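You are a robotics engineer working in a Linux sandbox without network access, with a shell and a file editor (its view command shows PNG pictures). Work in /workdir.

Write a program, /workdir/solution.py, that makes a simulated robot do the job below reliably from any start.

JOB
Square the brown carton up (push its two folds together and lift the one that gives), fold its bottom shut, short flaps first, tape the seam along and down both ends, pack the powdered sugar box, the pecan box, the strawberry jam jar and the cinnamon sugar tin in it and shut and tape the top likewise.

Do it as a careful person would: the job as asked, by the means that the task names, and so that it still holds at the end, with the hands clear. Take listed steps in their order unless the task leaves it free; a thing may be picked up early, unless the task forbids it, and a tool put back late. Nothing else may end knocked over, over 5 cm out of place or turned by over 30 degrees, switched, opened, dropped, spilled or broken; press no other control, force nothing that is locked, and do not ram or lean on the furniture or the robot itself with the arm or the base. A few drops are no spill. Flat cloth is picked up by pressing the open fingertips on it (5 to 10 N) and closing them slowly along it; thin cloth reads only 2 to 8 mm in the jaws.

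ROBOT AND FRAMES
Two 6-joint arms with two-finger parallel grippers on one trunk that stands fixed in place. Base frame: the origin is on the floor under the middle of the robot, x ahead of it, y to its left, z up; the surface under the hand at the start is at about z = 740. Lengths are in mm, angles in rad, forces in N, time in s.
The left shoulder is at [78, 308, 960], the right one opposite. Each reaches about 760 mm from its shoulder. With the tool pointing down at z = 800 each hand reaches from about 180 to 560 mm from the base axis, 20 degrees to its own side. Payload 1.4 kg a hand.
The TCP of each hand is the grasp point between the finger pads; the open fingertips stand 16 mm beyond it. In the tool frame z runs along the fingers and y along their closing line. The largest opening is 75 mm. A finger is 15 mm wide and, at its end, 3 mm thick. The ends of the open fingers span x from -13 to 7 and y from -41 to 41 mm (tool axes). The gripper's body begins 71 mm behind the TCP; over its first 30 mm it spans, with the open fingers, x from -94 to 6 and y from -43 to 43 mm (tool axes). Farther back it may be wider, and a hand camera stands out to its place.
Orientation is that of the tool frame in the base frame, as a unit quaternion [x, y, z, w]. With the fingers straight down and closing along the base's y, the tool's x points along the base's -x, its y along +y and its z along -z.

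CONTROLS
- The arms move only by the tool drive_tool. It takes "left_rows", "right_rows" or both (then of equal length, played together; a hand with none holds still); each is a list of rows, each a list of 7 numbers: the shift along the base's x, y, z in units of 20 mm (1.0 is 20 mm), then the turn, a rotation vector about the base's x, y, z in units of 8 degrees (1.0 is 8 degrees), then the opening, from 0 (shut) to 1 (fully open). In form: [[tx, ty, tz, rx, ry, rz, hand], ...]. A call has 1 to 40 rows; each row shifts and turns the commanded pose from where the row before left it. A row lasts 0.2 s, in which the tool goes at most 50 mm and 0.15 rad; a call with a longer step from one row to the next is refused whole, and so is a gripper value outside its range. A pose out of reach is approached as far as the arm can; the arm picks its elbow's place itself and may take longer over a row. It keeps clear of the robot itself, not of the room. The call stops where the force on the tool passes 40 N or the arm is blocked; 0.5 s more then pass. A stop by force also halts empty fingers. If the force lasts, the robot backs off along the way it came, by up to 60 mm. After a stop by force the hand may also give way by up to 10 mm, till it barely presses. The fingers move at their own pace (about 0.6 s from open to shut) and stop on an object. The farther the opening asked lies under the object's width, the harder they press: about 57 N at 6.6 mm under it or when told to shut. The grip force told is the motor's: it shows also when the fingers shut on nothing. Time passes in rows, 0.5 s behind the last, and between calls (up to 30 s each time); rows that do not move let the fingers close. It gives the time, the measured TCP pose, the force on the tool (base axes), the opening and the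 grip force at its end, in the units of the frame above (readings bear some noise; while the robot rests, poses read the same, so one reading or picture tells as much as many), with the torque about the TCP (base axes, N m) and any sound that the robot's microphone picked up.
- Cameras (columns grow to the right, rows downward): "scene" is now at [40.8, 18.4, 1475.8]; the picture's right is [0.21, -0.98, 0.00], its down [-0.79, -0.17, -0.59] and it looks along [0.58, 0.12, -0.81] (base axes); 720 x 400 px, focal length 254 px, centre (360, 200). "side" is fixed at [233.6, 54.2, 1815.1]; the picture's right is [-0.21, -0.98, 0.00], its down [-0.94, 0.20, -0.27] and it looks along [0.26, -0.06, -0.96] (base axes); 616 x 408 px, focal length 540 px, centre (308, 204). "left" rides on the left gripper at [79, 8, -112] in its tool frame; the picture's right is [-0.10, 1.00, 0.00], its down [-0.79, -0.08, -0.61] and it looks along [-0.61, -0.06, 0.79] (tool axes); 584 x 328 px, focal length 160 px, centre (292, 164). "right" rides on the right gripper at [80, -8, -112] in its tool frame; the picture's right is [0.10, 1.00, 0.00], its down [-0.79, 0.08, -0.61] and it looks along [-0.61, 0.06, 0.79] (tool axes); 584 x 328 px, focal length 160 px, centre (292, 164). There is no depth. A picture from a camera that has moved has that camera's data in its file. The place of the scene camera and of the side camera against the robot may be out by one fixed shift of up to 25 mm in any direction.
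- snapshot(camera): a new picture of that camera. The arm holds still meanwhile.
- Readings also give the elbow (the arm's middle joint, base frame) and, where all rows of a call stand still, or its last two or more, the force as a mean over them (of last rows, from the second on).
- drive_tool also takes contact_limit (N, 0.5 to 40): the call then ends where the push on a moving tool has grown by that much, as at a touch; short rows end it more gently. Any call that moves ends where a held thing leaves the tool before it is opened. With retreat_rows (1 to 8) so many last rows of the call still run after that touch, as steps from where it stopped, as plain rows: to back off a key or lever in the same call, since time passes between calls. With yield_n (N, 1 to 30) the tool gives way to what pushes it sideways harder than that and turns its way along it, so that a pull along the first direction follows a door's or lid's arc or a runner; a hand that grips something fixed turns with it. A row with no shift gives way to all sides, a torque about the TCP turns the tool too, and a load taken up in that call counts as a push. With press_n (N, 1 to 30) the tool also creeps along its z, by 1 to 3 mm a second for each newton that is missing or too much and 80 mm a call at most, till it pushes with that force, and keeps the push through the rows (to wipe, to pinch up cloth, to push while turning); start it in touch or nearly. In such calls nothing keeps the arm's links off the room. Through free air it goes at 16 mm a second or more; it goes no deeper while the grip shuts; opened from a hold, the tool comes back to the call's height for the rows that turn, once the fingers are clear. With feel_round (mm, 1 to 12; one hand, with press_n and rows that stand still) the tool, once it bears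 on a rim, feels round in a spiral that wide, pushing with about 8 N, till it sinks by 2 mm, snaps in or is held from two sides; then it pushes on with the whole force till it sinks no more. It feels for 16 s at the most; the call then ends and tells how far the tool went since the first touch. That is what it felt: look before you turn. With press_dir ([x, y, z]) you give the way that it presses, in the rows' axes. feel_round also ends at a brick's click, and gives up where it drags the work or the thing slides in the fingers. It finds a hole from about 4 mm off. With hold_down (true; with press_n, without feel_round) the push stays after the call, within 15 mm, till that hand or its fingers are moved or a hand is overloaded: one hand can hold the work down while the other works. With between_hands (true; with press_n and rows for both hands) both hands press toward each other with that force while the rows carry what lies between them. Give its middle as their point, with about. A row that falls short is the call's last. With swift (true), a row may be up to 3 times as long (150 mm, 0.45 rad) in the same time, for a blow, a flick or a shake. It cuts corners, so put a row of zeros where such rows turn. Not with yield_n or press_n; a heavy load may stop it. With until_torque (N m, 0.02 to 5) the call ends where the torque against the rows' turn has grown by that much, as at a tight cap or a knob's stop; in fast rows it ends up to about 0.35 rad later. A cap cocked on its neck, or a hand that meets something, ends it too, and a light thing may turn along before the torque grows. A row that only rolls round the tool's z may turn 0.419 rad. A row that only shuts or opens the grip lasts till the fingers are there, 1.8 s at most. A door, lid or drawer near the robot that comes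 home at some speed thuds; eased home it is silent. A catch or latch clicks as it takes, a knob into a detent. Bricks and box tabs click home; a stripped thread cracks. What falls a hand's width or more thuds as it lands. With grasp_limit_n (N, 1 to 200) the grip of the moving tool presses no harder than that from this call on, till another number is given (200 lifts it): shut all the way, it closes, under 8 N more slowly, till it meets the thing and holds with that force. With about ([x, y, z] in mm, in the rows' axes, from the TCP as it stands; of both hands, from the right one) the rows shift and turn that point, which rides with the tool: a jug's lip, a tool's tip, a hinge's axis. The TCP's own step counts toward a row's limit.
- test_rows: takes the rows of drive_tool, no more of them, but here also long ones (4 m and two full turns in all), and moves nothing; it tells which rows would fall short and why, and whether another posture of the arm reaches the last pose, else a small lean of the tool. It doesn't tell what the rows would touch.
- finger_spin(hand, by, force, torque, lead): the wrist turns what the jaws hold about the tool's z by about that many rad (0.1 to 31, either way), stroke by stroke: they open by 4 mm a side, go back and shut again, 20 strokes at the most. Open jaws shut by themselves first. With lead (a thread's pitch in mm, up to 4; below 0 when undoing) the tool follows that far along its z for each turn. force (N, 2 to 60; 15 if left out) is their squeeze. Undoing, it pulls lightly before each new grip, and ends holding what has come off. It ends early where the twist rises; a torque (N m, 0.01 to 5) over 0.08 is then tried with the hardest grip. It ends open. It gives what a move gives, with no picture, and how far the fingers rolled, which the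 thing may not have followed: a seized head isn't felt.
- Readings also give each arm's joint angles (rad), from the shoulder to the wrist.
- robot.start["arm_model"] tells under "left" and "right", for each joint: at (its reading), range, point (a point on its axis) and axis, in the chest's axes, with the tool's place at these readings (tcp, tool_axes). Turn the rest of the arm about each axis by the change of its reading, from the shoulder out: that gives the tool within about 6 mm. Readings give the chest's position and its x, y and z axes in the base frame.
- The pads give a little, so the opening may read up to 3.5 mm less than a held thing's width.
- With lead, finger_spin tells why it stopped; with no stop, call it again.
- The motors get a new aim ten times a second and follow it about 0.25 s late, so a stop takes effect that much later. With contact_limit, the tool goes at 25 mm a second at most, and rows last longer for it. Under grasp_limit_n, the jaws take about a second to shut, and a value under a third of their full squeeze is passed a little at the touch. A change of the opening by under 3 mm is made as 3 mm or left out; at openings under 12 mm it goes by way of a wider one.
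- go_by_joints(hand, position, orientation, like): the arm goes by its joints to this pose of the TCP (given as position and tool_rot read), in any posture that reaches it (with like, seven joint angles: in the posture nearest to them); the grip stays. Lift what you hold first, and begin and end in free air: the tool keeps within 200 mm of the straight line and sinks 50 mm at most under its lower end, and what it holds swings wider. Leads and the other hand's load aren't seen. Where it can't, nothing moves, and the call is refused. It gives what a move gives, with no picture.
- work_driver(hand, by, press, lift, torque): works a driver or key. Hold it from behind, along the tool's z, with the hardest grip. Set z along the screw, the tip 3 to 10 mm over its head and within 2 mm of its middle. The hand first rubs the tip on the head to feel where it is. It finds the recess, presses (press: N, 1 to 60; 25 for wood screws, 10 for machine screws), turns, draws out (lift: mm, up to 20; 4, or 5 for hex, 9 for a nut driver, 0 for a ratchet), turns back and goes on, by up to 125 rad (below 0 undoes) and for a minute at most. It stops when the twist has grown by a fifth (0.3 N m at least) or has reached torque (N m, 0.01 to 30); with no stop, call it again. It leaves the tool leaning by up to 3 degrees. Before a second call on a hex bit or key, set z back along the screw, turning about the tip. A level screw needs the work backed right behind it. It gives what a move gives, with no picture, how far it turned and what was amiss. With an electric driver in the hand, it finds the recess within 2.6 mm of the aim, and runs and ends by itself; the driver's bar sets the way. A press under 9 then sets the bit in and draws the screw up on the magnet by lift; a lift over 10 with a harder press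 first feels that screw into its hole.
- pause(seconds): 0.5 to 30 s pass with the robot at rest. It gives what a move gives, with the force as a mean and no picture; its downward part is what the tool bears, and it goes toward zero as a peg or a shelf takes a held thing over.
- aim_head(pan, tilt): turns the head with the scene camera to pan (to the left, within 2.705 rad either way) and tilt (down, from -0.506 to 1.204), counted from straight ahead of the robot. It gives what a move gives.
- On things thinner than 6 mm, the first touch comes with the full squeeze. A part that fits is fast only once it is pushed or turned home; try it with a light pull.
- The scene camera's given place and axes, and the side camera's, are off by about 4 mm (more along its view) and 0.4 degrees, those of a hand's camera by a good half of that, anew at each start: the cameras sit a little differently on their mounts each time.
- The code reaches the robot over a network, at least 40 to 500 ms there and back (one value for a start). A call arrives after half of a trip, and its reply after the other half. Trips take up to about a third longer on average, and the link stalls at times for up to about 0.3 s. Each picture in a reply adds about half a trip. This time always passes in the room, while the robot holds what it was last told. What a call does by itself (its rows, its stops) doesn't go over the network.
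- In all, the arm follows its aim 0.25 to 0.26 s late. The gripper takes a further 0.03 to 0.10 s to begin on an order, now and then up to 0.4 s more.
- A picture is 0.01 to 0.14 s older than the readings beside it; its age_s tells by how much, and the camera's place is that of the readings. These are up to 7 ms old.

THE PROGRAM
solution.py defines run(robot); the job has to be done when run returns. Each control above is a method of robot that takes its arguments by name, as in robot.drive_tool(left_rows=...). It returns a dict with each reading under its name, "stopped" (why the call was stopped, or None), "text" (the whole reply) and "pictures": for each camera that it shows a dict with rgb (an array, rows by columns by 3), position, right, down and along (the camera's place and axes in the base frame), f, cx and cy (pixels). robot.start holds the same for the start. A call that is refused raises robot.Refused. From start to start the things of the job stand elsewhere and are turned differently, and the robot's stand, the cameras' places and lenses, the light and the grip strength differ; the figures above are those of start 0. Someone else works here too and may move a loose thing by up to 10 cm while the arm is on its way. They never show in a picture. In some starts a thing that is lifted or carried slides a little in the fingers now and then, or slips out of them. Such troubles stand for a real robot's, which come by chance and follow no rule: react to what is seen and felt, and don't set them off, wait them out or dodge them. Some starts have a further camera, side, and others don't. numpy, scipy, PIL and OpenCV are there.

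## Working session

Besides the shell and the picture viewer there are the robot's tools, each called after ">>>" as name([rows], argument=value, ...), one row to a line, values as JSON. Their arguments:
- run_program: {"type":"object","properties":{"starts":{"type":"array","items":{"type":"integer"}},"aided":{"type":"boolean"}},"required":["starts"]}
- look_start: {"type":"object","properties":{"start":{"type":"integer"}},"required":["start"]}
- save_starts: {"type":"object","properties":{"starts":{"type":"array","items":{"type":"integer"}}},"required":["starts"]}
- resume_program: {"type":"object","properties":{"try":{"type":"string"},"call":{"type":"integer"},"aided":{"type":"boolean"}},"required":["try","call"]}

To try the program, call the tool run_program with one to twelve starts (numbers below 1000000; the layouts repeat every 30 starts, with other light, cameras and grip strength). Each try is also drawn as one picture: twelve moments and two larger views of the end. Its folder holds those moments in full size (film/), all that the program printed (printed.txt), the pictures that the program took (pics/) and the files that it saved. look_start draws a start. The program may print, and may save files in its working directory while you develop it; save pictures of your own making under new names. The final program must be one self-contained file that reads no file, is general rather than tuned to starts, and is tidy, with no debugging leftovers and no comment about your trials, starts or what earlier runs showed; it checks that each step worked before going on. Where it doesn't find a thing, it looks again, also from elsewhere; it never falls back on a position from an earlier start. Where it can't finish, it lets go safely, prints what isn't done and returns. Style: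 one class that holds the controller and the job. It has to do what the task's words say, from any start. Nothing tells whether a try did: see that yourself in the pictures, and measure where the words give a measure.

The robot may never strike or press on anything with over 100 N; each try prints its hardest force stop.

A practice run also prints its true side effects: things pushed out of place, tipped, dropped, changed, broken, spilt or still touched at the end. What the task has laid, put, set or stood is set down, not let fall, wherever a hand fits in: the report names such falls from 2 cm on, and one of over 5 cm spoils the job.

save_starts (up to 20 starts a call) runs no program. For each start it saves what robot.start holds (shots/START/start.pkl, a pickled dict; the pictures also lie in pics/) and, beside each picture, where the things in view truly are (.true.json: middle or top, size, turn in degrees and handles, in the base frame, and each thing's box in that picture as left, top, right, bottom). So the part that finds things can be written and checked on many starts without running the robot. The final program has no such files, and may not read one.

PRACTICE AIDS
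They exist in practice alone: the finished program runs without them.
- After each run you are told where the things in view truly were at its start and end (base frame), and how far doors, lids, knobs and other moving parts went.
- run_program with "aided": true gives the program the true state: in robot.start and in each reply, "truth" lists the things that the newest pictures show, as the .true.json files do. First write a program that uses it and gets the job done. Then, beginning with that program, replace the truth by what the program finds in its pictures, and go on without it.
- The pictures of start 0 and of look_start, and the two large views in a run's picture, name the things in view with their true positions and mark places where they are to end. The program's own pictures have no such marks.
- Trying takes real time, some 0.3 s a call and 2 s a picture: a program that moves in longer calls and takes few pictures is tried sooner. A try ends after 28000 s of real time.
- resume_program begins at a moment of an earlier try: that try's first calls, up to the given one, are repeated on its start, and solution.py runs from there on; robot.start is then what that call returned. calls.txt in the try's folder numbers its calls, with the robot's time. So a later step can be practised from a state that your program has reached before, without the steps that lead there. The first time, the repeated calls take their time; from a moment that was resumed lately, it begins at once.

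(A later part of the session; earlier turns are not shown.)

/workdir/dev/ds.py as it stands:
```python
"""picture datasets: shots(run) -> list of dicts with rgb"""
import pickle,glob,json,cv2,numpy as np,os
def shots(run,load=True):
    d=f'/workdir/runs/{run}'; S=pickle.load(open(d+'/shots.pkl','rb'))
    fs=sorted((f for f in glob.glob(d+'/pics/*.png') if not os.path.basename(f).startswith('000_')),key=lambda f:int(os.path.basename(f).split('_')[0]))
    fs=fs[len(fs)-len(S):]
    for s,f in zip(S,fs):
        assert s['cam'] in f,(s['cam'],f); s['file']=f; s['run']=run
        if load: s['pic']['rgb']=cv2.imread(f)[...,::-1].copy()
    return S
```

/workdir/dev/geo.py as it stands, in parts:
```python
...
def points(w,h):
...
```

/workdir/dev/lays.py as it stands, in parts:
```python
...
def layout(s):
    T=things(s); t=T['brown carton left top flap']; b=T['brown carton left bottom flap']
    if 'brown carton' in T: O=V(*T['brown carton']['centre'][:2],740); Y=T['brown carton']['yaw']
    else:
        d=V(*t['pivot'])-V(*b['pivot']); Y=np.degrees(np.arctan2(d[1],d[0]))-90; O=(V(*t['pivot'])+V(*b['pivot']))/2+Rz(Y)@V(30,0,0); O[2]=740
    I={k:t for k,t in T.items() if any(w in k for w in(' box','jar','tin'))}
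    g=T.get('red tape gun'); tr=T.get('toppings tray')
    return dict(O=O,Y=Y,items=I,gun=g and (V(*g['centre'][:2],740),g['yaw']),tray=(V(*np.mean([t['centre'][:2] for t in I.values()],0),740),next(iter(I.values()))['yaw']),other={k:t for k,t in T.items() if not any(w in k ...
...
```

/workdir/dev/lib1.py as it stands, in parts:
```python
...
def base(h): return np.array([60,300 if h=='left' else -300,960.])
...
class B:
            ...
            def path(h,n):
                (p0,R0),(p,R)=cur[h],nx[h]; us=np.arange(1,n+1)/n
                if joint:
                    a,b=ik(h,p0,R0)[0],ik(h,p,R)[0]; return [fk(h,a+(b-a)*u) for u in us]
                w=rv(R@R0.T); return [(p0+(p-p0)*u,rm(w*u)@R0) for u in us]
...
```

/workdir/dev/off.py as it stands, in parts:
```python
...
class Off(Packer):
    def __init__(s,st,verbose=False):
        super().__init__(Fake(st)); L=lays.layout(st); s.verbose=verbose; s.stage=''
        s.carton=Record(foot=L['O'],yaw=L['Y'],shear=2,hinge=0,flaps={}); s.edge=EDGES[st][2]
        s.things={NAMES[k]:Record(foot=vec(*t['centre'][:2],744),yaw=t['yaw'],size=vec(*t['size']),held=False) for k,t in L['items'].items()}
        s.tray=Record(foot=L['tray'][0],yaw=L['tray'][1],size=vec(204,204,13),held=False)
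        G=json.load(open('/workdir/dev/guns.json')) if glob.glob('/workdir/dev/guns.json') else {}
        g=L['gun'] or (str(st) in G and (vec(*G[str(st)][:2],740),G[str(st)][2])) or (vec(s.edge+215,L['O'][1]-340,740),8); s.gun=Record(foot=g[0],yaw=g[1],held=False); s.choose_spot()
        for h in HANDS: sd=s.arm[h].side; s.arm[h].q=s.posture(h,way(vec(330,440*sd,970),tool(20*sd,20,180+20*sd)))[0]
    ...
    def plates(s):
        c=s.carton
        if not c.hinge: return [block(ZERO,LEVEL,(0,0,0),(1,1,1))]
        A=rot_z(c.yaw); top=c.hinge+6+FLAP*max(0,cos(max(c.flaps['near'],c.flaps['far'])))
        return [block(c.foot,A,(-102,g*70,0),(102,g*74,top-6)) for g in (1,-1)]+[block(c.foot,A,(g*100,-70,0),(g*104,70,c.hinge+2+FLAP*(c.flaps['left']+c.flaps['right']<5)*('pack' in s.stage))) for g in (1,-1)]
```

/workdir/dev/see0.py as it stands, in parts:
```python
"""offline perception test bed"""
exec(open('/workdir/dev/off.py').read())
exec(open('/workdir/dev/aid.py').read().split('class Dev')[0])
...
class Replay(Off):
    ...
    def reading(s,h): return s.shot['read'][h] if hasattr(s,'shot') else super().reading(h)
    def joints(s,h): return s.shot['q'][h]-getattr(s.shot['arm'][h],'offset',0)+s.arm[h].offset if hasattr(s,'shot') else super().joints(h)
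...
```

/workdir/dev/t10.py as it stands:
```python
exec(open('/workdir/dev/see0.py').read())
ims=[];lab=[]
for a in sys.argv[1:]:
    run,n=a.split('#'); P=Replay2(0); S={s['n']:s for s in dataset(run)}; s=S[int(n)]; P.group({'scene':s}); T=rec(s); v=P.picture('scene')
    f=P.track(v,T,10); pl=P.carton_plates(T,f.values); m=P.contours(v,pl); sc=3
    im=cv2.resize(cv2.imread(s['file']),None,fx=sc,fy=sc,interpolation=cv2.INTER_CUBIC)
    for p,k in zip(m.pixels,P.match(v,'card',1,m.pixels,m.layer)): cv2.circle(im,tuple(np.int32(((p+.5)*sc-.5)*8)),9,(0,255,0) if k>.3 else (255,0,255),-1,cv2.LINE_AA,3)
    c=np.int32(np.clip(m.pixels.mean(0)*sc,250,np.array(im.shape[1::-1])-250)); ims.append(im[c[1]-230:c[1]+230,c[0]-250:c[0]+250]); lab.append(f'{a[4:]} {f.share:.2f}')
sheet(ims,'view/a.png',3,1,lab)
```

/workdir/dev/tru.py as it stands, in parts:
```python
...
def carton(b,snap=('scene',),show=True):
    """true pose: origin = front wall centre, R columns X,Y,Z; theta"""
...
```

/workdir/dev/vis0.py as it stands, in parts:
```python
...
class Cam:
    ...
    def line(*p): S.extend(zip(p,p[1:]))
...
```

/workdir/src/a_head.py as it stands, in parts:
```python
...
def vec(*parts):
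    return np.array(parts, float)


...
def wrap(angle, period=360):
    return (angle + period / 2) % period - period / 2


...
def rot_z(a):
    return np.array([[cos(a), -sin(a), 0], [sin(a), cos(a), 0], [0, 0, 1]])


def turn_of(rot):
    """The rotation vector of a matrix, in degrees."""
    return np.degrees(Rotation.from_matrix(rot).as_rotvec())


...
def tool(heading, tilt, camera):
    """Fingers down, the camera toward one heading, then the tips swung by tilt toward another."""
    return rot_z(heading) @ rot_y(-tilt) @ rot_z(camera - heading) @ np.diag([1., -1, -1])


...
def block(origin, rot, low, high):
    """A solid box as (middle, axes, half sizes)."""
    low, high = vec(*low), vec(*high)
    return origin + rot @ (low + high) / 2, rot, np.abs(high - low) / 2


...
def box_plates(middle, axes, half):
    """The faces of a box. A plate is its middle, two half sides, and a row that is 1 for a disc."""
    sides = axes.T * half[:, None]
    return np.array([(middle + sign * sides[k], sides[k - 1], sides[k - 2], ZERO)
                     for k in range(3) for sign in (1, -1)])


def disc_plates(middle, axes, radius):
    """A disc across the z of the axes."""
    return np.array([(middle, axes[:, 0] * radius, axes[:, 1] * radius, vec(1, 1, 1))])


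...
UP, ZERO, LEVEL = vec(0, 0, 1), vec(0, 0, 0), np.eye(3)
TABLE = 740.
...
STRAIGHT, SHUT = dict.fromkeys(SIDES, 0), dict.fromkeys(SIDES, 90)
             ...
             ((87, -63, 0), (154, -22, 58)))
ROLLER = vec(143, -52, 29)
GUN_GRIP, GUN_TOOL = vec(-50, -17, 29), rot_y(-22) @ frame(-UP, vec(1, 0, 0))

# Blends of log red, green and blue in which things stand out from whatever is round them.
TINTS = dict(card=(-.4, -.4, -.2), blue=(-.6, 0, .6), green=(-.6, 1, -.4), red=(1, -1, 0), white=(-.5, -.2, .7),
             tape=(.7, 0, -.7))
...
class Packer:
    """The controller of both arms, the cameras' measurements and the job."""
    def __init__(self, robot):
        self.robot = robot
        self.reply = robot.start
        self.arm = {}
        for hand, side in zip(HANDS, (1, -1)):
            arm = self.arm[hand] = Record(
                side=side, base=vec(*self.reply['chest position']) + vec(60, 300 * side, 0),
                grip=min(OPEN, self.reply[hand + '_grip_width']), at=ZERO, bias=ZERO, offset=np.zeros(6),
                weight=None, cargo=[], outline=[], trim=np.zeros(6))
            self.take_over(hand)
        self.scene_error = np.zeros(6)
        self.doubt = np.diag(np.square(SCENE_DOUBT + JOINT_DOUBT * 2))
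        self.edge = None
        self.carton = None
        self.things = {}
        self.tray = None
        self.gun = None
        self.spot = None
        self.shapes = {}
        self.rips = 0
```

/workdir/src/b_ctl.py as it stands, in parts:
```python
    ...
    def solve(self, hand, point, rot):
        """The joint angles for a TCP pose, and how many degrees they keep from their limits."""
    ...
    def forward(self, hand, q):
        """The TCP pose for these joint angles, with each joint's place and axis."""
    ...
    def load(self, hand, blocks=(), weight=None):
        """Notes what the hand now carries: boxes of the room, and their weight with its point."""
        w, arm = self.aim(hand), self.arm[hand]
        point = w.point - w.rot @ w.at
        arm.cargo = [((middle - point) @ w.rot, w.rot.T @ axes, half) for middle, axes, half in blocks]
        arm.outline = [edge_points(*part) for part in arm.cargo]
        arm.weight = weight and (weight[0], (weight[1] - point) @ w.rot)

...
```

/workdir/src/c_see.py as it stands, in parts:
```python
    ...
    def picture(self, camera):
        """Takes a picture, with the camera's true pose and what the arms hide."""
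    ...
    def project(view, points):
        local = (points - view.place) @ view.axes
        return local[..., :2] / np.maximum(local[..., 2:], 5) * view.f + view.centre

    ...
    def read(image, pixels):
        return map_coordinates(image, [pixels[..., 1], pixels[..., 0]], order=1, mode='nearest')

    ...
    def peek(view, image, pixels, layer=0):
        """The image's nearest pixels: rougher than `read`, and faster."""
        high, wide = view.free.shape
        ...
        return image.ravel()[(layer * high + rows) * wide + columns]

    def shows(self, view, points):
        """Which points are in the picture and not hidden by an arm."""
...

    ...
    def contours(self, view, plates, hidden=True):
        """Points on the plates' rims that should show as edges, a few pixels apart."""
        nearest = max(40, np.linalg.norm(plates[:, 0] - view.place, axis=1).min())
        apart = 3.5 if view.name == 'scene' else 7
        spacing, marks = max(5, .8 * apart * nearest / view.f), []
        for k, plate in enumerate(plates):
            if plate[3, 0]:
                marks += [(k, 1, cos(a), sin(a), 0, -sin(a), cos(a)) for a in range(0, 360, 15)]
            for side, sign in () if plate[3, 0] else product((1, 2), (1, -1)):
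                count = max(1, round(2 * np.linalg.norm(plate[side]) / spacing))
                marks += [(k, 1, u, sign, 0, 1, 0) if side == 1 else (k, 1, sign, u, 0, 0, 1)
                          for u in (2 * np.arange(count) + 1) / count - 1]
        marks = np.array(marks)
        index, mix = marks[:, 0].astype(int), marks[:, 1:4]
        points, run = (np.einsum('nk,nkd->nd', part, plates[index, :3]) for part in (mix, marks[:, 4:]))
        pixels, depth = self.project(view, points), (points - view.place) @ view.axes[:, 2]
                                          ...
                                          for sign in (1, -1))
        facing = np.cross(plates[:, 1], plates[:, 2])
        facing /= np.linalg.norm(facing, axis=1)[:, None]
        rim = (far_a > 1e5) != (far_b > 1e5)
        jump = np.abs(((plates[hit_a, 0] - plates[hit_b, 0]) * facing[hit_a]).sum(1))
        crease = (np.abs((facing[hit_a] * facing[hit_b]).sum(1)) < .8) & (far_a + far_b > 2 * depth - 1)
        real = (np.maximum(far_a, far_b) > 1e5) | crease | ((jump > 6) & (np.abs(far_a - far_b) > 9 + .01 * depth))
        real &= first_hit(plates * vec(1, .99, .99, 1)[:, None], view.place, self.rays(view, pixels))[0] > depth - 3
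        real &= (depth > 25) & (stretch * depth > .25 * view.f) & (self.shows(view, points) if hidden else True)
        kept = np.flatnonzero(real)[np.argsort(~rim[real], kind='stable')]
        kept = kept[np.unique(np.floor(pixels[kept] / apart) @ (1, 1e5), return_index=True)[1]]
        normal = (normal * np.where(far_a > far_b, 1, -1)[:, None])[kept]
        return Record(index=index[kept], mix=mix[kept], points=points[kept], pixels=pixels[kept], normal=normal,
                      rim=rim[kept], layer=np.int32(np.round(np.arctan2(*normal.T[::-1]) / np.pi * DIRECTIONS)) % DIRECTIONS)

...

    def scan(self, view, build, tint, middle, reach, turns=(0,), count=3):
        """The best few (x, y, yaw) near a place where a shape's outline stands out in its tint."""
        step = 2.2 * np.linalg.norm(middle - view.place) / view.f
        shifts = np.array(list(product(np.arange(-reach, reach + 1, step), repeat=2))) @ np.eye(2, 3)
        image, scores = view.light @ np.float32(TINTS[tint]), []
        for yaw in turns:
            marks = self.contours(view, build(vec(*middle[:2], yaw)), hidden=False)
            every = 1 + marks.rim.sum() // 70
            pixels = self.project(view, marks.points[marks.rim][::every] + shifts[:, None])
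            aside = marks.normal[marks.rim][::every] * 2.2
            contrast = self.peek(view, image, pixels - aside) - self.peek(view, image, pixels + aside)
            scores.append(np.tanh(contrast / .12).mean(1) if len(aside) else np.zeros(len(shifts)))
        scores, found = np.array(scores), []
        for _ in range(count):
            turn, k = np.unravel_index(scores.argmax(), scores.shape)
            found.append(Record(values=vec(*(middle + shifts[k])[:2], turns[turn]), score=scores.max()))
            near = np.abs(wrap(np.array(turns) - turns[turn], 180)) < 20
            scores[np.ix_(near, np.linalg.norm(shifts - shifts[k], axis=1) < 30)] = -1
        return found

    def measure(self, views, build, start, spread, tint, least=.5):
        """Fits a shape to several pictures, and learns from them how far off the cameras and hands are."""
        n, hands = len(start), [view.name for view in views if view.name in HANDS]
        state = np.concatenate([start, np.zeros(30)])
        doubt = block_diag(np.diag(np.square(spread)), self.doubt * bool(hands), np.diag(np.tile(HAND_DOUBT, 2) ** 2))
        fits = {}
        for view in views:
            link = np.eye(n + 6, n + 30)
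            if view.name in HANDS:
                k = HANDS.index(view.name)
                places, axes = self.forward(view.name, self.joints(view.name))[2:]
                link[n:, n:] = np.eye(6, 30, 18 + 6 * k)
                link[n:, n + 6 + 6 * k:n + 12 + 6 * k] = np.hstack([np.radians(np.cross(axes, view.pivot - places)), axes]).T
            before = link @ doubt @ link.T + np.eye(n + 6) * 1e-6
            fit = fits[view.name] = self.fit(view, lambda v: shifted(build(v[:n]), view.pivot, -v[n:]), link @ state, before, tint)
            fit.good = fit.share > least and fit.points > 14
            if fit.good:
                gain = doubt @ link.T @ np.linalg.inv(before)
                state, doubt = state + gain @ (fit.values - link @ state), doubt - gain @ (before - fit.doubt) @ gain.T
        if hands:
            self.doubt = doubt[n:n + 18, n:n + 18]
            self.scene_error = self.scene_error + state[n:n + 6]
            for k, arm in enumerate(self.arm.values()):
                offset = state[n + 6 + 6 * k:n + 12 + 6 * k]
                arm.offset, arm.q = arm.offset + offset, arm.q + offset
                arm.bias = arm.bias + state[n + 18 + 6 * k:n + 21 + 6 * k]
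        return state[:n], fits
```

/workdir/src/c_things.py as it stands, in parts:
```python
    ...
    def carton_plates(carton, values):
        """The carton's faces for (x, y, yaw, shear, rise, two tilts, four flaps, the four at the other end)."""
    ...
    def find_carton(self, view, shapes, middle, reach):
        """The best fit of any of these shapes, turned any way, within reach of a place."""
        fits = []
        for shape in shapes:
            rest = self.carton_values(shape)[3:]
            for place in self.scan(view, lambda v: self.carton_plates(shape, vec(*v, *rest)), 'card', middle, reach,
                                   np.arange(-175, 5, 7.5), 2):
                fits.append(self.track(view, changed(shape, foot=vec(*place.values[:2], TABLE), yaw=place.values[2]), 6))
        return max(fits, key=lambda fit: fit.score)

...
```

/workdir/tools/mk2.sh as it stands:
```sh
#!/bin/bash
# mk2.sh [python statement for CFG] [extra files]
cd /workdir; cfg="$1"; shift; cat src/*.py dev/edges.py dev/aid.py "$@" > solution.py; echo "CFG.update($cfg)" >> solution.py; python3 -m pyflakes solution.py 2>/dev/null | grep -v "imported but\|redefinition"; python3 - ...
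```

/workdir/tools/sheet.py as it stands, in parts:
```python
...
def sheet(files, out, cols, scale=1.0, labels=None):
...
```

View /workdir/view/a.png

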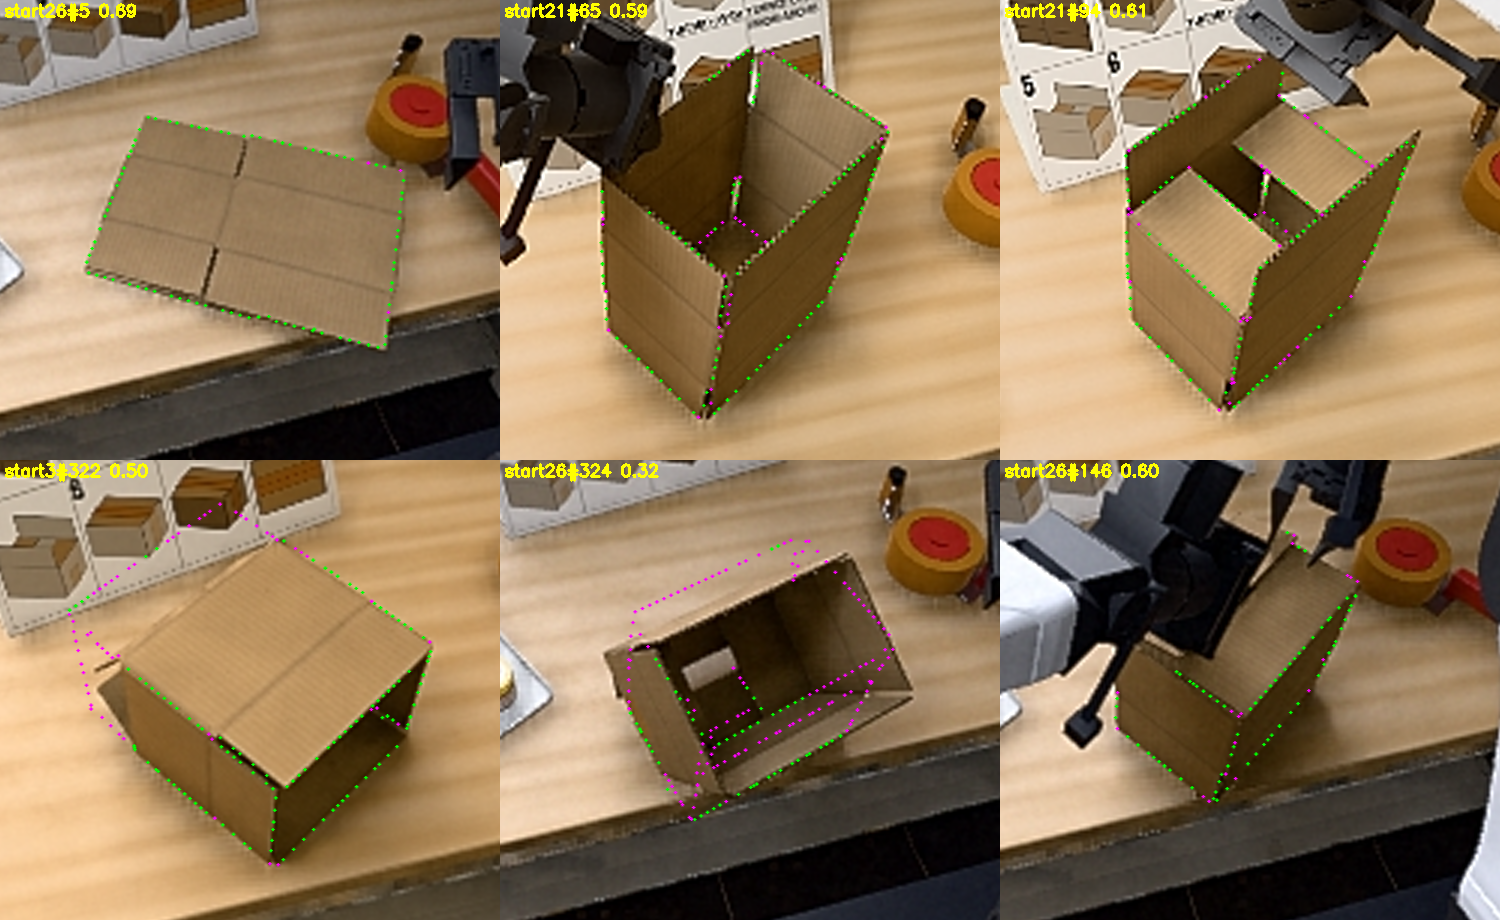

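```bash
cd /workdir && python3 - <<'E'
import cv2,glob,sys
sys.path.insert(0,'tools'); sys.path.insert(0,'dev')
from sheet import sheet
import ds
ims=[]
for run,n in (('090_start21',11),('090_start21',131),('090_start3',None),('090_start21',139),('090_start21',159),('090_start21',160)):
    S=ds.shots(run,False); s=[s for s in S if s['n']==n or n is None and s['who'].startswith('look_at')][0]
    im=cv2.imread(s['file']); ims.append(cv2.resize(im[:230,150:434] if s['cam']!='scene' else im[100:215,370:512],(568,460),interpolation=cv2.INTER_CUBIC)); print(s['truth'].get('red tape gun'))
sheet(ims,'view/a.png',3,.9)
E
```

```text
{'name': 'red tape gun', 'centre': [426.0, -593.0, 769.0], 'size': [307.0, 125.0, 58.0], 'yaw': 0.0, 'tilt': 0, 'foot_top_z': [740.0, 798.0], 'handles': [[333.0, -610.0, 769.0]]}
{'name': 'red tape gun', 'centre': [451.0, -590.0, 769.0], 'size': [307.0, 125.0, 58.0], 'yaw': 16.0, 'tilt': 0, 'foot_top_z': [740.0, 798.0], 'handles': [[366.0, -633.0, 769.0]]}
{'name': 'red tape gun', 'centre': [567.0, -574.0, 769.0], 'size': [307.0, 125.0, 58.0], 'yaw': -13.0, 'tilt': 0, 'foot_top_z': [740.0, 798.0], 'handles': [[472.0, -569.0, 769.0]]}
{'name': 'red tape gun', 'centre': [474.0, -355.0, 1090.0], 'size': [307.0, 125.0, 58.0], 'yaw': 107.0, 'tilt': 91, 'foot_top_z': [928.0, 1252.0], 'handles': [[472.0, -354.0, 1185.0]]}
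{'name': 'red tape gun', 'centre': [509.0, -432.0, 1004.0], 'size': [307.0, 125.0, 58.0], 'yaw': 110.0, 'tilt': 90, 'foot_top_z': [839.0, 1168.0], 'handles': [[511.0, -440.0, 1098.0]]}
{'name': 'red tape gun', 'centre': [509.0, -432.0, 1004.0], 'size': [307.0, 125.0, 58.0], 'yaw': 110.0, 'tilt': 90, 'foot_top_z': [839.0, 1168.0], 'handles': [[511.0, -440.0, 1098.0]]}
```

View /workdir/view/a.png

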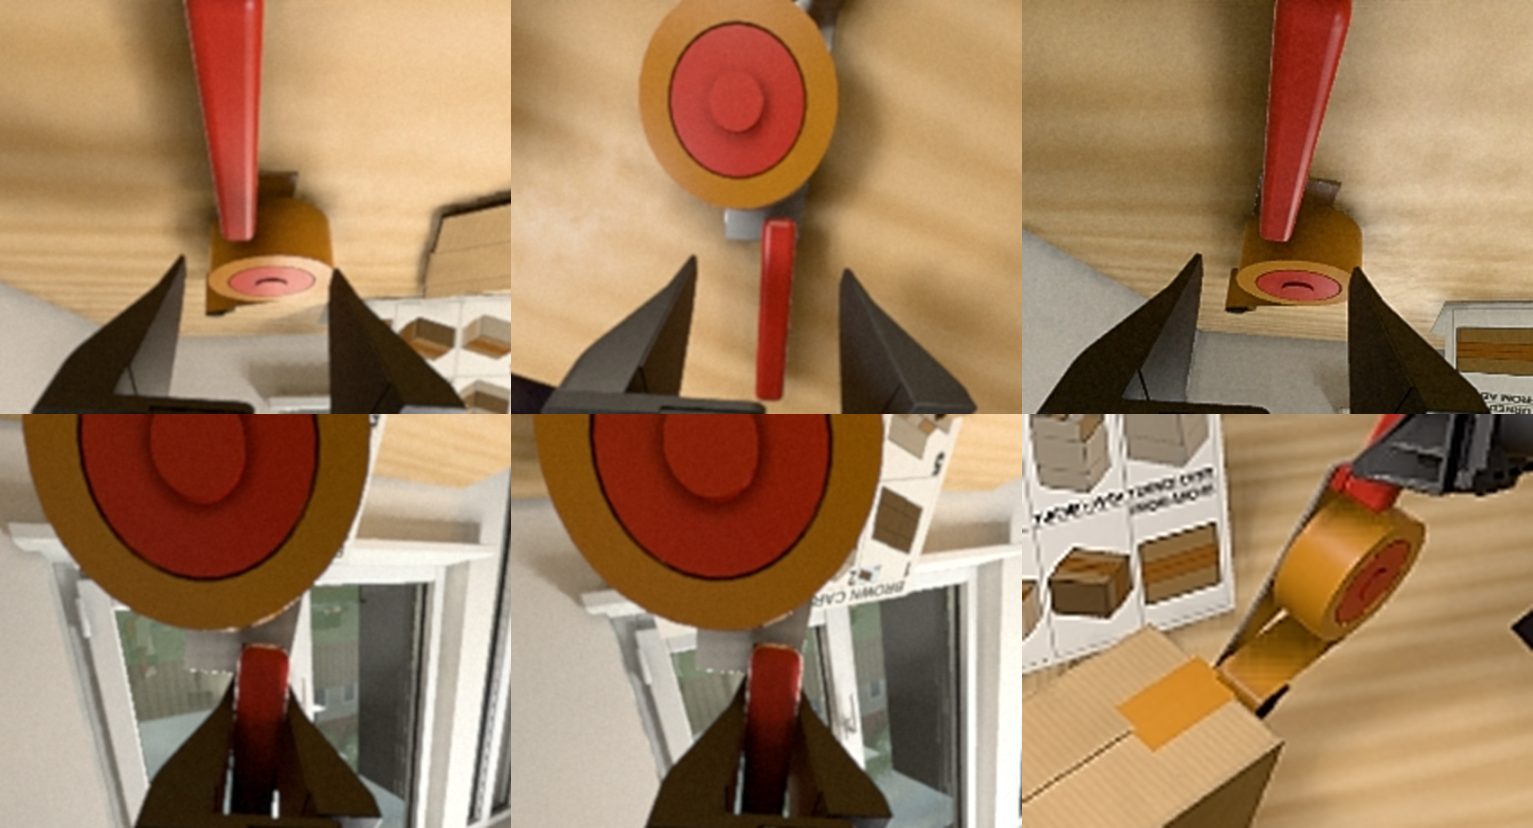

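```bash
cd /workdir && python3 - <<'E'
p='src/c_see.py'; s=open(p).read()
a=s.index("    def scan("); b=s.index("    def measure(")
s=s[:a]+'''    def scan(self, view, build, tint, middle, reach, period, count=3):
        """The best few (x, y, yaw) near a place where a shape's outline stands out in its tint."""
        scale = view.f / max(60, (middle - view.place) @ view.axes[:, 2])
        radius = np.linalg.norm(self.contours(view, build(vec(*middle[:2], 0)), False).points - middle, axis=1).max()
        step = np.clip(radius / 16, 1.4 / scale, 4.5 / scale)
        turns = np.linspace(-90 - period / 2, -90 + period / 2, 1 + int(period * radius / step / 80), endpoint=False)
        shifts = np.array(list(product(np.arange(-reach, reach + 1, step), repeat=2))) @ np.eye(2, 3)
        image, scores = view.light @ np.float32(TINTS[tint]), []
        for yaw in turns:
            marks = self.contours(view, build(vec(*middle[:2], yaw)), False)
            rim = np.flatnonzero(marks.rim)[::1 + marks.rim.sum() // 50]
            pixels, aside = self.project(view, marks.points[rim] + shifts[:, None]), marks.normal[rim] * step * scale
            contrast = self.peek(view, image, pixels - aside) - self.peek(view, image, pixels + aside)
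            scores.append((np.tanh(contrast / .1) * self.peek(view, view.free, pixels)).mean(1))
        scores, found = np.array(scores), []
        for _ in range(count):
            turn, k = np.unravel_index(scores.argmax(), scores.shape)
            found.append(Record(values=vec(*(middle + shifts[k])[:2], turns[turn]), score=scores.max()))
            near = np.abs(wrap(turns - turns[turn], period or 360)) < 20
            scores[np.ix_(near, np.linalg.norm(shifts - shifts[k], axis=1) < 30)] = -1
        return found

'''+s[b:]
s=s.replace("real &= (depth > 25) & (stretch * depth > .25 * view.f) & (self.shows(view, points) if hidden else True)","real &= (stretch * depth > .25 * view.f) & (self.shows(view, points) if hidden else True)")
s=s.replace("spacing, marks = max(5, .8 * apart * nearest / view.f), []","spacing, marks = max(4, .8 * apart * nearest / view.f), []")
s=s.replace("for a in range(0, 360, 15)]","for a in range(0, 360, 6)]")
s=s.replace("        apart = 3.5 if view.name == 'scene' else 7\n","        apart = min(3.5 if view.name == 'scene' else 7, np.abs(plates[:, 1:3]).max() * view.f / nearest / 4)\n")
open(p,'w').write(s)
p='src/c_things.py'; s=open(p).read()
s=s.replace("""            for place in self.scan(view, lambda v: self.carton_plates(shape, vec(*v, *rest)), 'card', middle, reach,
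                                   np.arange(-175, 5, 7.5), 2):""","""            for place in self.scan(view, lambda v: self.carton_plates(shape, vec(*v, *rest)), 'card', middle, reach, 180, 2):""")
s+='''
    # ------------------------------------------------------------------ seeing the other things

    @staticmethod
    def thing_plates(thing, values):
        """What shows of a thing in its tint, for (x, y, yaw, rise)."""
        foot, axes = vec(*values[:2], thing.foot[2] + sum(values[3:])), rot_z(values[2])
        if thing.name == 'tape gun':
            return np.vstack([box_plates(*block(foot, axes, *GUN_HANDLE)), disc_plates(foot + axes @ GUN_CORE, axes, CORE)])
        if thing.disc:
            return disc_plates(foot + UP * thing.size[2], axes, thing.disc)
        return box_plates(*block(foot, axes, thing.size * vec(-.5, -.5, 0), thing.size * vec(.5, .5, 1)))

    def find(self, view, thing, middle, reach):
        """Looks for a thing within reach of a place in one picture, and notes where it is if it shows."""
        def build(values):
            return self.thing_plates(thing, values)

        best = Record(score=0)
        for place in self.scan(view, build, thing.tint, middle, reach, thing.period):
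            fit = self.fit(view, build, vec(*place.values, 0), np.diag(np.square((5, 5, 4, 2.5))), thing.tint)
            fit.score = place.score * fit.share * (fit.points > 10)
            best = max(best, fit, key=lambda option: option.score)
        self.seen = best
        if best.score > .2:
            thing.foot = vec(*best.values[:2], thing.foot[2])
            thing.yaw += wrap(best.values[2] - thing.yaw, thing.period) if thing.period else 0
        return best.score > .2

    def find_line(self, view, tint, xs, turns, rise):
        """The table-level line, as x ahead of the work and turn, beyond which a tint rises the most."""
        def contrast(line):
            origin, axes = vec(line[0], -250, TABLE), rot_z(line[1])
            near, far = (self.read(image, self.project(view, origin + (across + side) @ axes.T))
                         for side in ((-7, 0, 0), (7, 0, rise)))
            return np.tanh((far - near) / .3).sum()

        image = view.light @ np.float32(tint)
        across = np.outer(np.linspace(-120, 60 if rise else 600, 60), (0, 1, 0))
        return max(product(xs, turns), key=contrast)
'''
open(p,'w').write(s)
p='src/a_head.py'; s=open(p).read()
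s=s.replace("ROLLER = vec(143, -52, 29)","GUN_HANDLE, GUN_CORE, CORE = ((-153, -28, 14), (-27, -6, 44)), vec(33, 8, 54), 37.\nROLLER = vec(143, -52, 29)")
s=s.replace("# Blends of log","""# Things by name: size, the radius of a round one's label, its tint, and after what turn it looks the same.
THINGS = {'powdered sugar box': ((50, 80, 36), 0, 'blue', 180), 'pecan box': ((48, 76, 32), 0, 'green', 180),
          'strawberry jam jar': ((50, 50, 44), 19, 'white', 0), 'cinnamon sugar tin': ((55, 55, 40), 22.5, 'red', 0),
          'tray': ((202, 202, 10), 0, 'white', 90), 'tape gun': ((307, 125, 58), 0, 'red', 360)}

# Blends of log""")
s=s.replace("""        self.things = {}
        self.tray = None
        self.gun = None
""","""        *self.things, self.tray, self.gun = (
            Record(name=name, size=vec(*size), disc=disc, tint=tint, period=period, foot=TABLE * UP, yaw=0, held=False)
            for name, (size, disc, tint, period) in THINGS.items())
""")
open(p,'w').write(s)
p='dev/off.py'; s=open(p).read()
a=s.index("        s.things={"); b=s.index("        G=json")
s=s[:a]+"""        for t in s.things: t.foot=vec(*L['items'][t.name]['centre'][:2],744); t.yaw=L['items'][t.name]['yaw']
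        s.tray.foot,s.tray.yaw=L['tray'][:2]
"""+s[b:]
s=s.replace("s.gun=Record(foot=g[0],yaw=g[1],held=False)","s.gun.foot,s.gun.yaw=g[:2]").replace("hinge=0,flaps={})","hinge=0,flaps=STRAIGHT,under=STRAIGHT,taped=False)")
open(p,'w').write(s)
E
cat > dev/t11.py <<'E'
"""survey on start pictures"""
exec(open('/workdir/dev/see0.py').read())
np.set_printoptions(precision=0)
class St(Off):
    def call(s,c,**k): return s.robot.start
for st in map(int,sys.argv[1:]):
    P=St(st); L=lays.layout(st); t0=time.time(); v=P.picture('scene'); T={t['name']:t for t in json.load(open(f'shots/{st}/pics/000_scene.true.json'))['things']}
    e=P.find_line(v,(1,0,0),np.arange(150,420,4.),np.arange(-24,25,1.),0); l=P.find_line(v,TINTS['white'],np.arange(e[0]+300,e[0]+600,4.),[e[1]],8)
    o=f'{st} edge {e[0]:.0f},{e[1]:.0f} ({P.edge:.0f}) leaf {l[0]-e[0]:.0f}'
    f0=P.tray.foot; ok=P.find(v,P.tray,vec(480,130,740),260); sh=P.tray.foot-f0; o+=f' tray {sh[:2]} {P.seen.score:.2f}'
    for t in P.things:
        f0=t.foot; y0=t.yaw; P.find(v,t,P.tray.foot+UP*4,130); d=np.linalg.norm(t.foot-f0-sh); o+=f' {t.name[:3]} {P.seen.score:.2f}'+(f' !{d:.0f},{t.yaw-y0:.0f}' if d>6 or abs(t.yaw-y0)>5 else '')
    f0=P.gun.foot; y0=P.gun.yaw; P.find(v,P.gun,vec(480,-530,740),200); o+=f' gun {P.seen.score:.2f} {(P.gun.foot-f0-sh)[:2]} {P.gun.yaw-y0:.0f}'
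    T=P.carton; f=P.find_carton(v,[T],vec(470,-250,740),220); o+=f' c {(f.carton.foot-T.foot-sh)[:2]} {f.carton.yaw-T.yaw:.0f} {f.share:.2f}'
    print(o,f'{time.time()-t0:.0f}s')
E
python3 dev/t11.py $(seq 0 29)
```

```text
0 edge 282,0 (284) leaf 584 tray [12. 10.] 0.50 pow 0.61 pec 0.52 str 0.35 cin 0.69 gun 0.10 [-12. -10.] 0 c [ 133. -192.] 12 0.31 2s
1 edge 234,0 (288) leaf 392 tray [22.  9.] 0.34 pow 0.11 !24,0 pec 0.04 !24,0 str 0.20 !24,0 cin 0.22 !78,0 gun 0.00 [-22.  -9.] 0 c [123.  21.] 82 0.11 2s
2 edge 242,0 (241) leaf 588 tray [18.  2.] 0.48 pow 0.45 pec 0.36 !6,-2 str 0.46 cin 0.72 gun 0.00 [-18.  -2.] 0 c [  51. -166.] -3 0.53 2s
3 edge 250,0 (331) leaf 436 tray [ 8. 10.] 0.44 pow 0.41 pec 0.37 str 0.49 cin 0.60 gun 0.00 [ -8. -10.] 0 c [-4. -3.] -1 0.77 2s
4 edge 286,0 (287) leaf 576 tray [17.  8.] 0.42 pow 0.61 pec 0.56 str 0.37 cin 0.59 gun 0.00 [-17.  -8.] 0 c [-2. -5.] -1 0.70 2s
5 edge 278,0 (281) leaf 492 tray [8. 7.] 0.47 pow 0.49 pec 0.36 str 0.27 cin 0.66 gun 0.00 [-8. -7.] 0 c [-33. -21.] 90 0.53 3s
6 edge 246,0 (326) leaf 504 tray [4. 6.] 0.46 pow 0.54 pec 0.57 str 0.37 cin 0.58 gun 0.00 [-4. -6.] 0 c [  -3. -233.] -23 0.29 2s
7 edge 234,-1 (339) leaf 552 tray [15.  4.] 0.49 pow 0.48 !8,2 pec 0.42 str 0.35 cin 0.68 gun 0.00 [-15.  -4.] 0 c [  1. -10.] -1 0.66 2s
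8 edge 274,0 (277) leaf 580 tray [3. 1.] 0.46 pow 0.47 !5,5 pec 0.57 str 0.38 cin 0.64 gun 0.00 [-3. -1.] 0 c [-1. -4.] -0 0.60 2s
9 edge 278,0 (282) leaf 444 tray [ 8. -2.] 0.38 pow 0.45 pec 0.34 str 0.29 cin 0.52 gun 0.00 [-8.  2.] 0 c [-3. -8.] -0 0.66 2s
10 edge 234,0 (234) leaf 328 tray [10.  4.] 0.45 pow 0.49 pec 0.46 !5,5 str 0.25 !123,0 cin 0.74 gun 0.00 [-10.  -4.] 0 c [ 4. -9.] -0 0.61 2s
11 edge 218,-1 (275) leaf 596 tray [7. 0.] 0.50 pow 0.63 pec 0.42 str 0.33 !7,0 cin 0.66 gun 0.00 [-7. -0.] 0 c [  33. -161.] -8 0.23 2s
12 edge 270,-1 (276) leaf 504 tray [4. 6.] 0.51 pow 0.59 pec 0.60 str 0.37 !8,0 cin 0.73 gun 0.56 [-8. -8.] -2 c [ -3. -48.] -3 0.38 2s
13 edge 230,-1 (236) leaf 492 tray [12.  5.] 0.54 pow 0.45 !7,1 pec 0.47 str 0.45 cin 0.78 gun 0.00 [-12.  -5.] 0 c [ 67. -26.] -3 0.48 2s
14 edge 198,0 (234) leaf 308 tray [7. 8.] 0.41 pow 0.47 pec 0.55 str 0.42 cin 0.65 gun 0.00 [-7. -8.] 0 c [283. -41.] 106 0.23 2s
15 edge 254,0 (337) leaf 520 tray [19.  1.] 0.45 pow 0.57 pec 0.35 str 0.37 !7,0 cin 0.62 gun 0.00 [-19.  -1.] 0 c [ 162. -290.] -86 0.00 2s
16 edge 230,0 (231) leaf 432 tray [ 9. 12.] 0.47 pow 0.55 !6,-4 pec 0.54 str 0.59 cin 0.69 gun 0.00 [ -9. -12.] 0 c [-1. -9.] -0 0.64 2s
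17 edge 330,0 (332) leaf 548 tray [12. -3.] 0.38 pow 0.45 pec 0.34 str 0.33 cin 0.43 gun 0.00 [-12.   3.] 0 c [-5. -5.] -1 0.69 2s
18 edge 282,0 (284) leaf 580 tray [11.  4.] 0.52 pow 0.49 pec 0.45 str 0.29 cin 0.64 gun 0.00 [-11.  -4.] 0 c [ 191. -204.] -30 0.00 3s
19 edge 222,0 (283) leaf 472 tray [13.  9.] 0.51 pow 0.58 pec 0.55 str 0.34 cin 0.65 gun 0.00 [-13.  -9.] 0 c [ -4. -10.] -1 0.59 2s
20 edge 274,0 (274) leaf 556 tray [0. 2.] 0.54 pow 0.58 pec 0.48 str 0.59 cin 0.76 gun 0.00 [-0. -2.] 0 c [ 163. -235.] 15 0.00 3s
21 edge 226,0 (222) leaf 576 tray [-3.  5.] 0.42 pow 0.50 pec 0.47 str 0.18 cin 0.66 gun 0.00 [ 3. -5.] 0 c [ 4. -5.] 1 0.64 2s
22 edge 274,0 (277) leaf 416 tray [8. 3.] 0.51 pow 0.60 pec 0.55 str 0.35 cin 0.69 gun 0.00 [-8. -3.] 0 c [-5. -6.] 0 0.65 2s
23 edge 282,0 (286) leaf 576 tray [13.  0.] 0.35 pow 0.63 pec 0.08 !13,0 str 0.39 !9,0 cin 0.78 gun 0.00 [-13.  -0.] 0 c [  24. -160.] 10 0.39 2s
24 edge 274,0 (277) leaf 424 tray [3. 1.] 0.61 pow 0.54 pec 0.56 str 0.68 cin 0.79 gun 0.00 [-3. -1.] 0 c [  -1. -141.] 1 0.59 2s
25 edge 234,0 (235) leaf 596 tray [13.  4.] 0.52 pow 0.58 pec 0.51 str 0.53 cin 0.69 gun 0.00 [-13.  -4.] 0 c [-2. -4.] 0 0.67 2s
26 edge 334,0 (335) leaf 596 tray [14.  1.] 0.46 pow 0.55 pec 0.46 str 0.35 cin 0.64 gun 0.00 [-14.  -1.] 0 c [ 124. -150.] 18 0.18 1s
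27 edge 258,0 (333) leaf 472 tray [11.  2.] 0.47 pow 0.40 pec 0.44 str 0.33 cin 0.67 gun 0.00 [-11.  -2.] 0 c [ 58. -44.] 101 0.42 2s
28 edge 238,0 (237) leaf 432 tray [15.  6.] 0.57 pow 0.63 pec 0.64 str 0.60 cin 0.81 gun 0.00 [-15.  -6.] 0 c [-3. -6.] -0 0.66 2s
29 edge 246,0 (329) leaf 508 tray [ 6. -0.] 0.34 pow 0.47 !7,-1 pec 0.36 str 0.41 !6,0 cin 0.52 gun 0.00 [-6.  0.] 0 c [-4. -4.] -0 0.73 2s
```

```bash
cd /workdir
grep -h "body" runs/090_start24/log.txt | head -3 | cut -c1-420
cat > dev/x7.py <<'E'
def run(robot):
    P=Packer(robot); out=[]; shown=0
    for hand,sd in (('left',1),('right',-1)):
      for heading,tilt,cam in ((-60,85,30),(-60,85,120),(-60,50,120),(-40,0,140),(-40,0,50),(-90,85,0),(-20,85,70)) if sd>0 else ((60,30,-120),(20,10,-70),(60,0,60)):
        for y in (150,0,-130):
          for z in (790,860,930,1000):
            p0,R0=P.reading(hand); R=tool(heading,tilt,cam); q0=P.joints(hand); p=vec(460,y*sd,z); q1,m=P.solve(hand,p,R)
            while m<1 and p[0]>330: p=p-vec(20,0,0); q1,m=P.solve(hand,p,R)
            if m<1: continue
            poses=[P.forward(hand,q0+(q1-q0)*u)[:2] for u in np.linspace(0,1,7)[1:]]; poses[2]=(poses[2][0]+UP*0,poses[2][1])
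            for k in range(1,33):
                if P.solve(hand,p-vec(10*k,0,0),R)[1]<-4: break
                poses.append((p-vec(10*k,0,0),R))
            rows=[]; a,A=p0,R0
            for b,B in poses: rows.append([*map(float,(b-a)/20),*map(float,turn_of(B@A.T)/8),1.]); a,A=b,B
            try: r=robot.test_rows(**{hand+'_rows':rows})
            except robot.Refused as e: print(e); continue
            out.append((hand,poses,r['text']))
            if 'body' in r['text'] and shown<2: shown+=1; print(r['text'][:400])
    pickle.dump(out,open('body.pkl','wb'))
E
tools/mk2.sh "" dev/x7.py
```

```text
#52 travel:stand_up l(-94,-141,189) e[7 4 31] F[-6 -4 1] w60 r(173,-59,232) e[0 1 2] F[0 0 -1] w15 | c 396,-275,74 yaw -92 th 85   >>left hand out of reach, approached as far as the arm can: row 33 (row 33: the arm would meet the robot's body; short by 3.0 mm and 0.0 rad)  >>stopped in row 33 (left hand): the arm was blocked (arm near the robot's body); the commanded pose is now the 
#55 stand_up:9 l(-54,-127,181) e[-31 -14 35] F[36 20 -3] w60 | c 396,-277,73 yaw -92 th 83   >>left hand out of reach, approached as far as the arm can: row 7 (row 7: the arm would meet the robot's body; short by 8.0 mm and 0.0 rad)
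```

>>> run_program(starts=[24], aided=true)

```text
start 24: the program ran to its end; ended at 29 s after 84 calls; force stops 0; side effects: none; picture: runs/091_start24/film.png
truly, at the start (base frame, mm): brown carton middle [451.0, -249.0, 742.0], turned -92.0 degrees; powdered sugar box middle [354.0, -7.0, 762.0], turned -30.0 degrees; brown carton inside top [401.0, -247.0, 813.0], turned -92.0 degrees; pecan box middle [437.0, -56.0, 760.0], turned -30.0 degrees; strawberry jam jar middle [404.0, 77.0, 766.0], turned -30.0 degrees; cinnamon sugar tin middle [487.0, 29.0, 764.0], turned -30.0 degrees; brown carton front bottom flap middle [359.0, -246.0, 742.0], turned to 0.0 degrees (shut 90.0, open 0.0); brown carton left bottom flap middle [364.0, -216.0, 748.0], turned to 0.0 degrees (shut 90.0, open 0.0); brown carton back bottom flap middle [355.0, -386.0, 751.0], turned to 0.0 degrees (shut 90.0, open 0.0); brown carton left wall middle [452.0, -219.0, 748.0], turned to 2.0 degrees (shut 90.0, open 0.0); brown carton back wall middle [447.0, -389.0, 751.0], turned to 178.0 degrees (shut 90.0, open 0.0); yellow napkin middle [486.0, 499.0, 764.0], its own corners [[453.0, 529.0, 741.0], [474.0, 381.0, 745.0], [515.0, 525.0, 799.0], [494.0, 623.0, 729.0]], 22% lying open; brown carton left top flap middle [539.0, -221.0, 748.0], turned to 0.0 degrees (shut 90.0, open 0.0); brown carton front top flap middle [542.0, -251.0, 742.0], turned to 0.0 degrees (shut 90.0, open 0.0); brown carton back top flap middle [538.0, -391.0, 751.0], turned to 0.0 degrees (shut 90.0, open 0.0); toppings tray middle [420.0, 10.0, 746.0], turned -30.0 degrees
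truly, at the end (base frame, mm): brown carton middle [451.0, -249.0, 742.0], turned -92.0 degrees; powdered sugar box middle [354.0, -7.0, 762.0], turned -30.0 degrees; brown carton inside top [401.0, -247.0, 813.0], turned -92.0 degrees; pecan box middle [437.0, -56.0, 760.0], turned -30.0 degrees; strawberry jam jar middle [404.0, 77.0, 766.0], turned -30.0 degrees; cinnamon sugar tin middle [487.0, 29.0, 764.0], turned -30.0 degrees; brown carton front bottom flap middle [359.0, -246.0, 742.0], turned to 0.0 degrees (shut 90.0, open 0.0); brown carton left bottom flap middle [364.0, -216.0, 748.0], turned to 0.0 degrees (shut 90.0, open 0.0); brown carton back bottom flap middle [355.0, -386.0, 751.0], turned to 0.0 degrees (shut 90.0, open 0.0); brown carton left wall middle [452.0, -219.0, 748.0], turned to 2.0 degrees (shut 90.0, open 0.0); brown carton back wall middle [447.0, -389.0, 751.0], turned to 178.0 degrees (shut 90.0, open 0.0); yellow napkin middle [486.0, 499.0, 764.0], its own corners [[453.0, 529.0, 741.0], [474.0, 381.0, 745.0], [515.0, 525.0, 799.0], [494.0, 623.0, 729.0]], 22% lying open; brown carton left top flap middle [539.0, -221.0, 748.0], turned to 0.0 degrees (shut 90.0, open 0.0); brown carton front top flap middle [542.0, -251.0, 742.0], turned to 0.0 degrees (shut 90.0, open 0.0); brown carton back top flap middle [538.0, -391.0, 751.0], turned to 0.0 degrees (shut 90.0, open 0.0); toppings tray middle [420.0, 10.0, 746.0], turned -30.0 degrees
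truly, parts that move: brown carton front bottom flap turns from 90 (shut) to 0 (open) degrees: 0 at the start, 0 to 0 on the way, 0 at the end; brown carton left bottom flap turns from 90 (shut) to 0 (open) degrees: 0 at the start, 0 to 0 on the way, 0 at the end; brown carton back bottom flap turns from 90 (shut) to 0 (open) degrees: 0 at the start, 0 to 0 on the way, 0 at the end; brown carton left wall turns from 90 (shut) to 0 (open) degrees: 2 at the start, 2 to 2 on the way, 2 at the end; brown carton back wall turns from 90 (shut) to 0 (open) degrees: 178 at the start, 178 to 178 on the way, 178 at the end; brown carton left top flap turns from 90 (shut) to 0 (open) degrees: 0 at the start, 0 to 0 on the way, 0 at the end; brown carton front top flap turns from 90 (shut) to 0 (open) degrees: 0 at the start, 0 to 0 on the way, 0 at the end; brown carton back top flap turns from 90 (shut) to 0 (open) degrees: 0 at the start, 0 to 0 on the way, 0 at the end
left hand would fall short: row 16, 17, 18, 19, 20, 21, 22, 23, 24 (row 16: the arm would meet the robot's body; short by 4.0 mm and 0.0 rad; no clear posture reaches the last pose from here; it does with the tool turned by [0.297, 0.209, -0.367] rad about the base axes)
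left hand would fall short: row 28, 29, 30, 31, 32, 33, 34, 35, 36, 37, 38 (row 28: the arm would meet the robot's body; short by 5.0 mm and 0.0 rad; no clear posture reaches the last pose from here)
```

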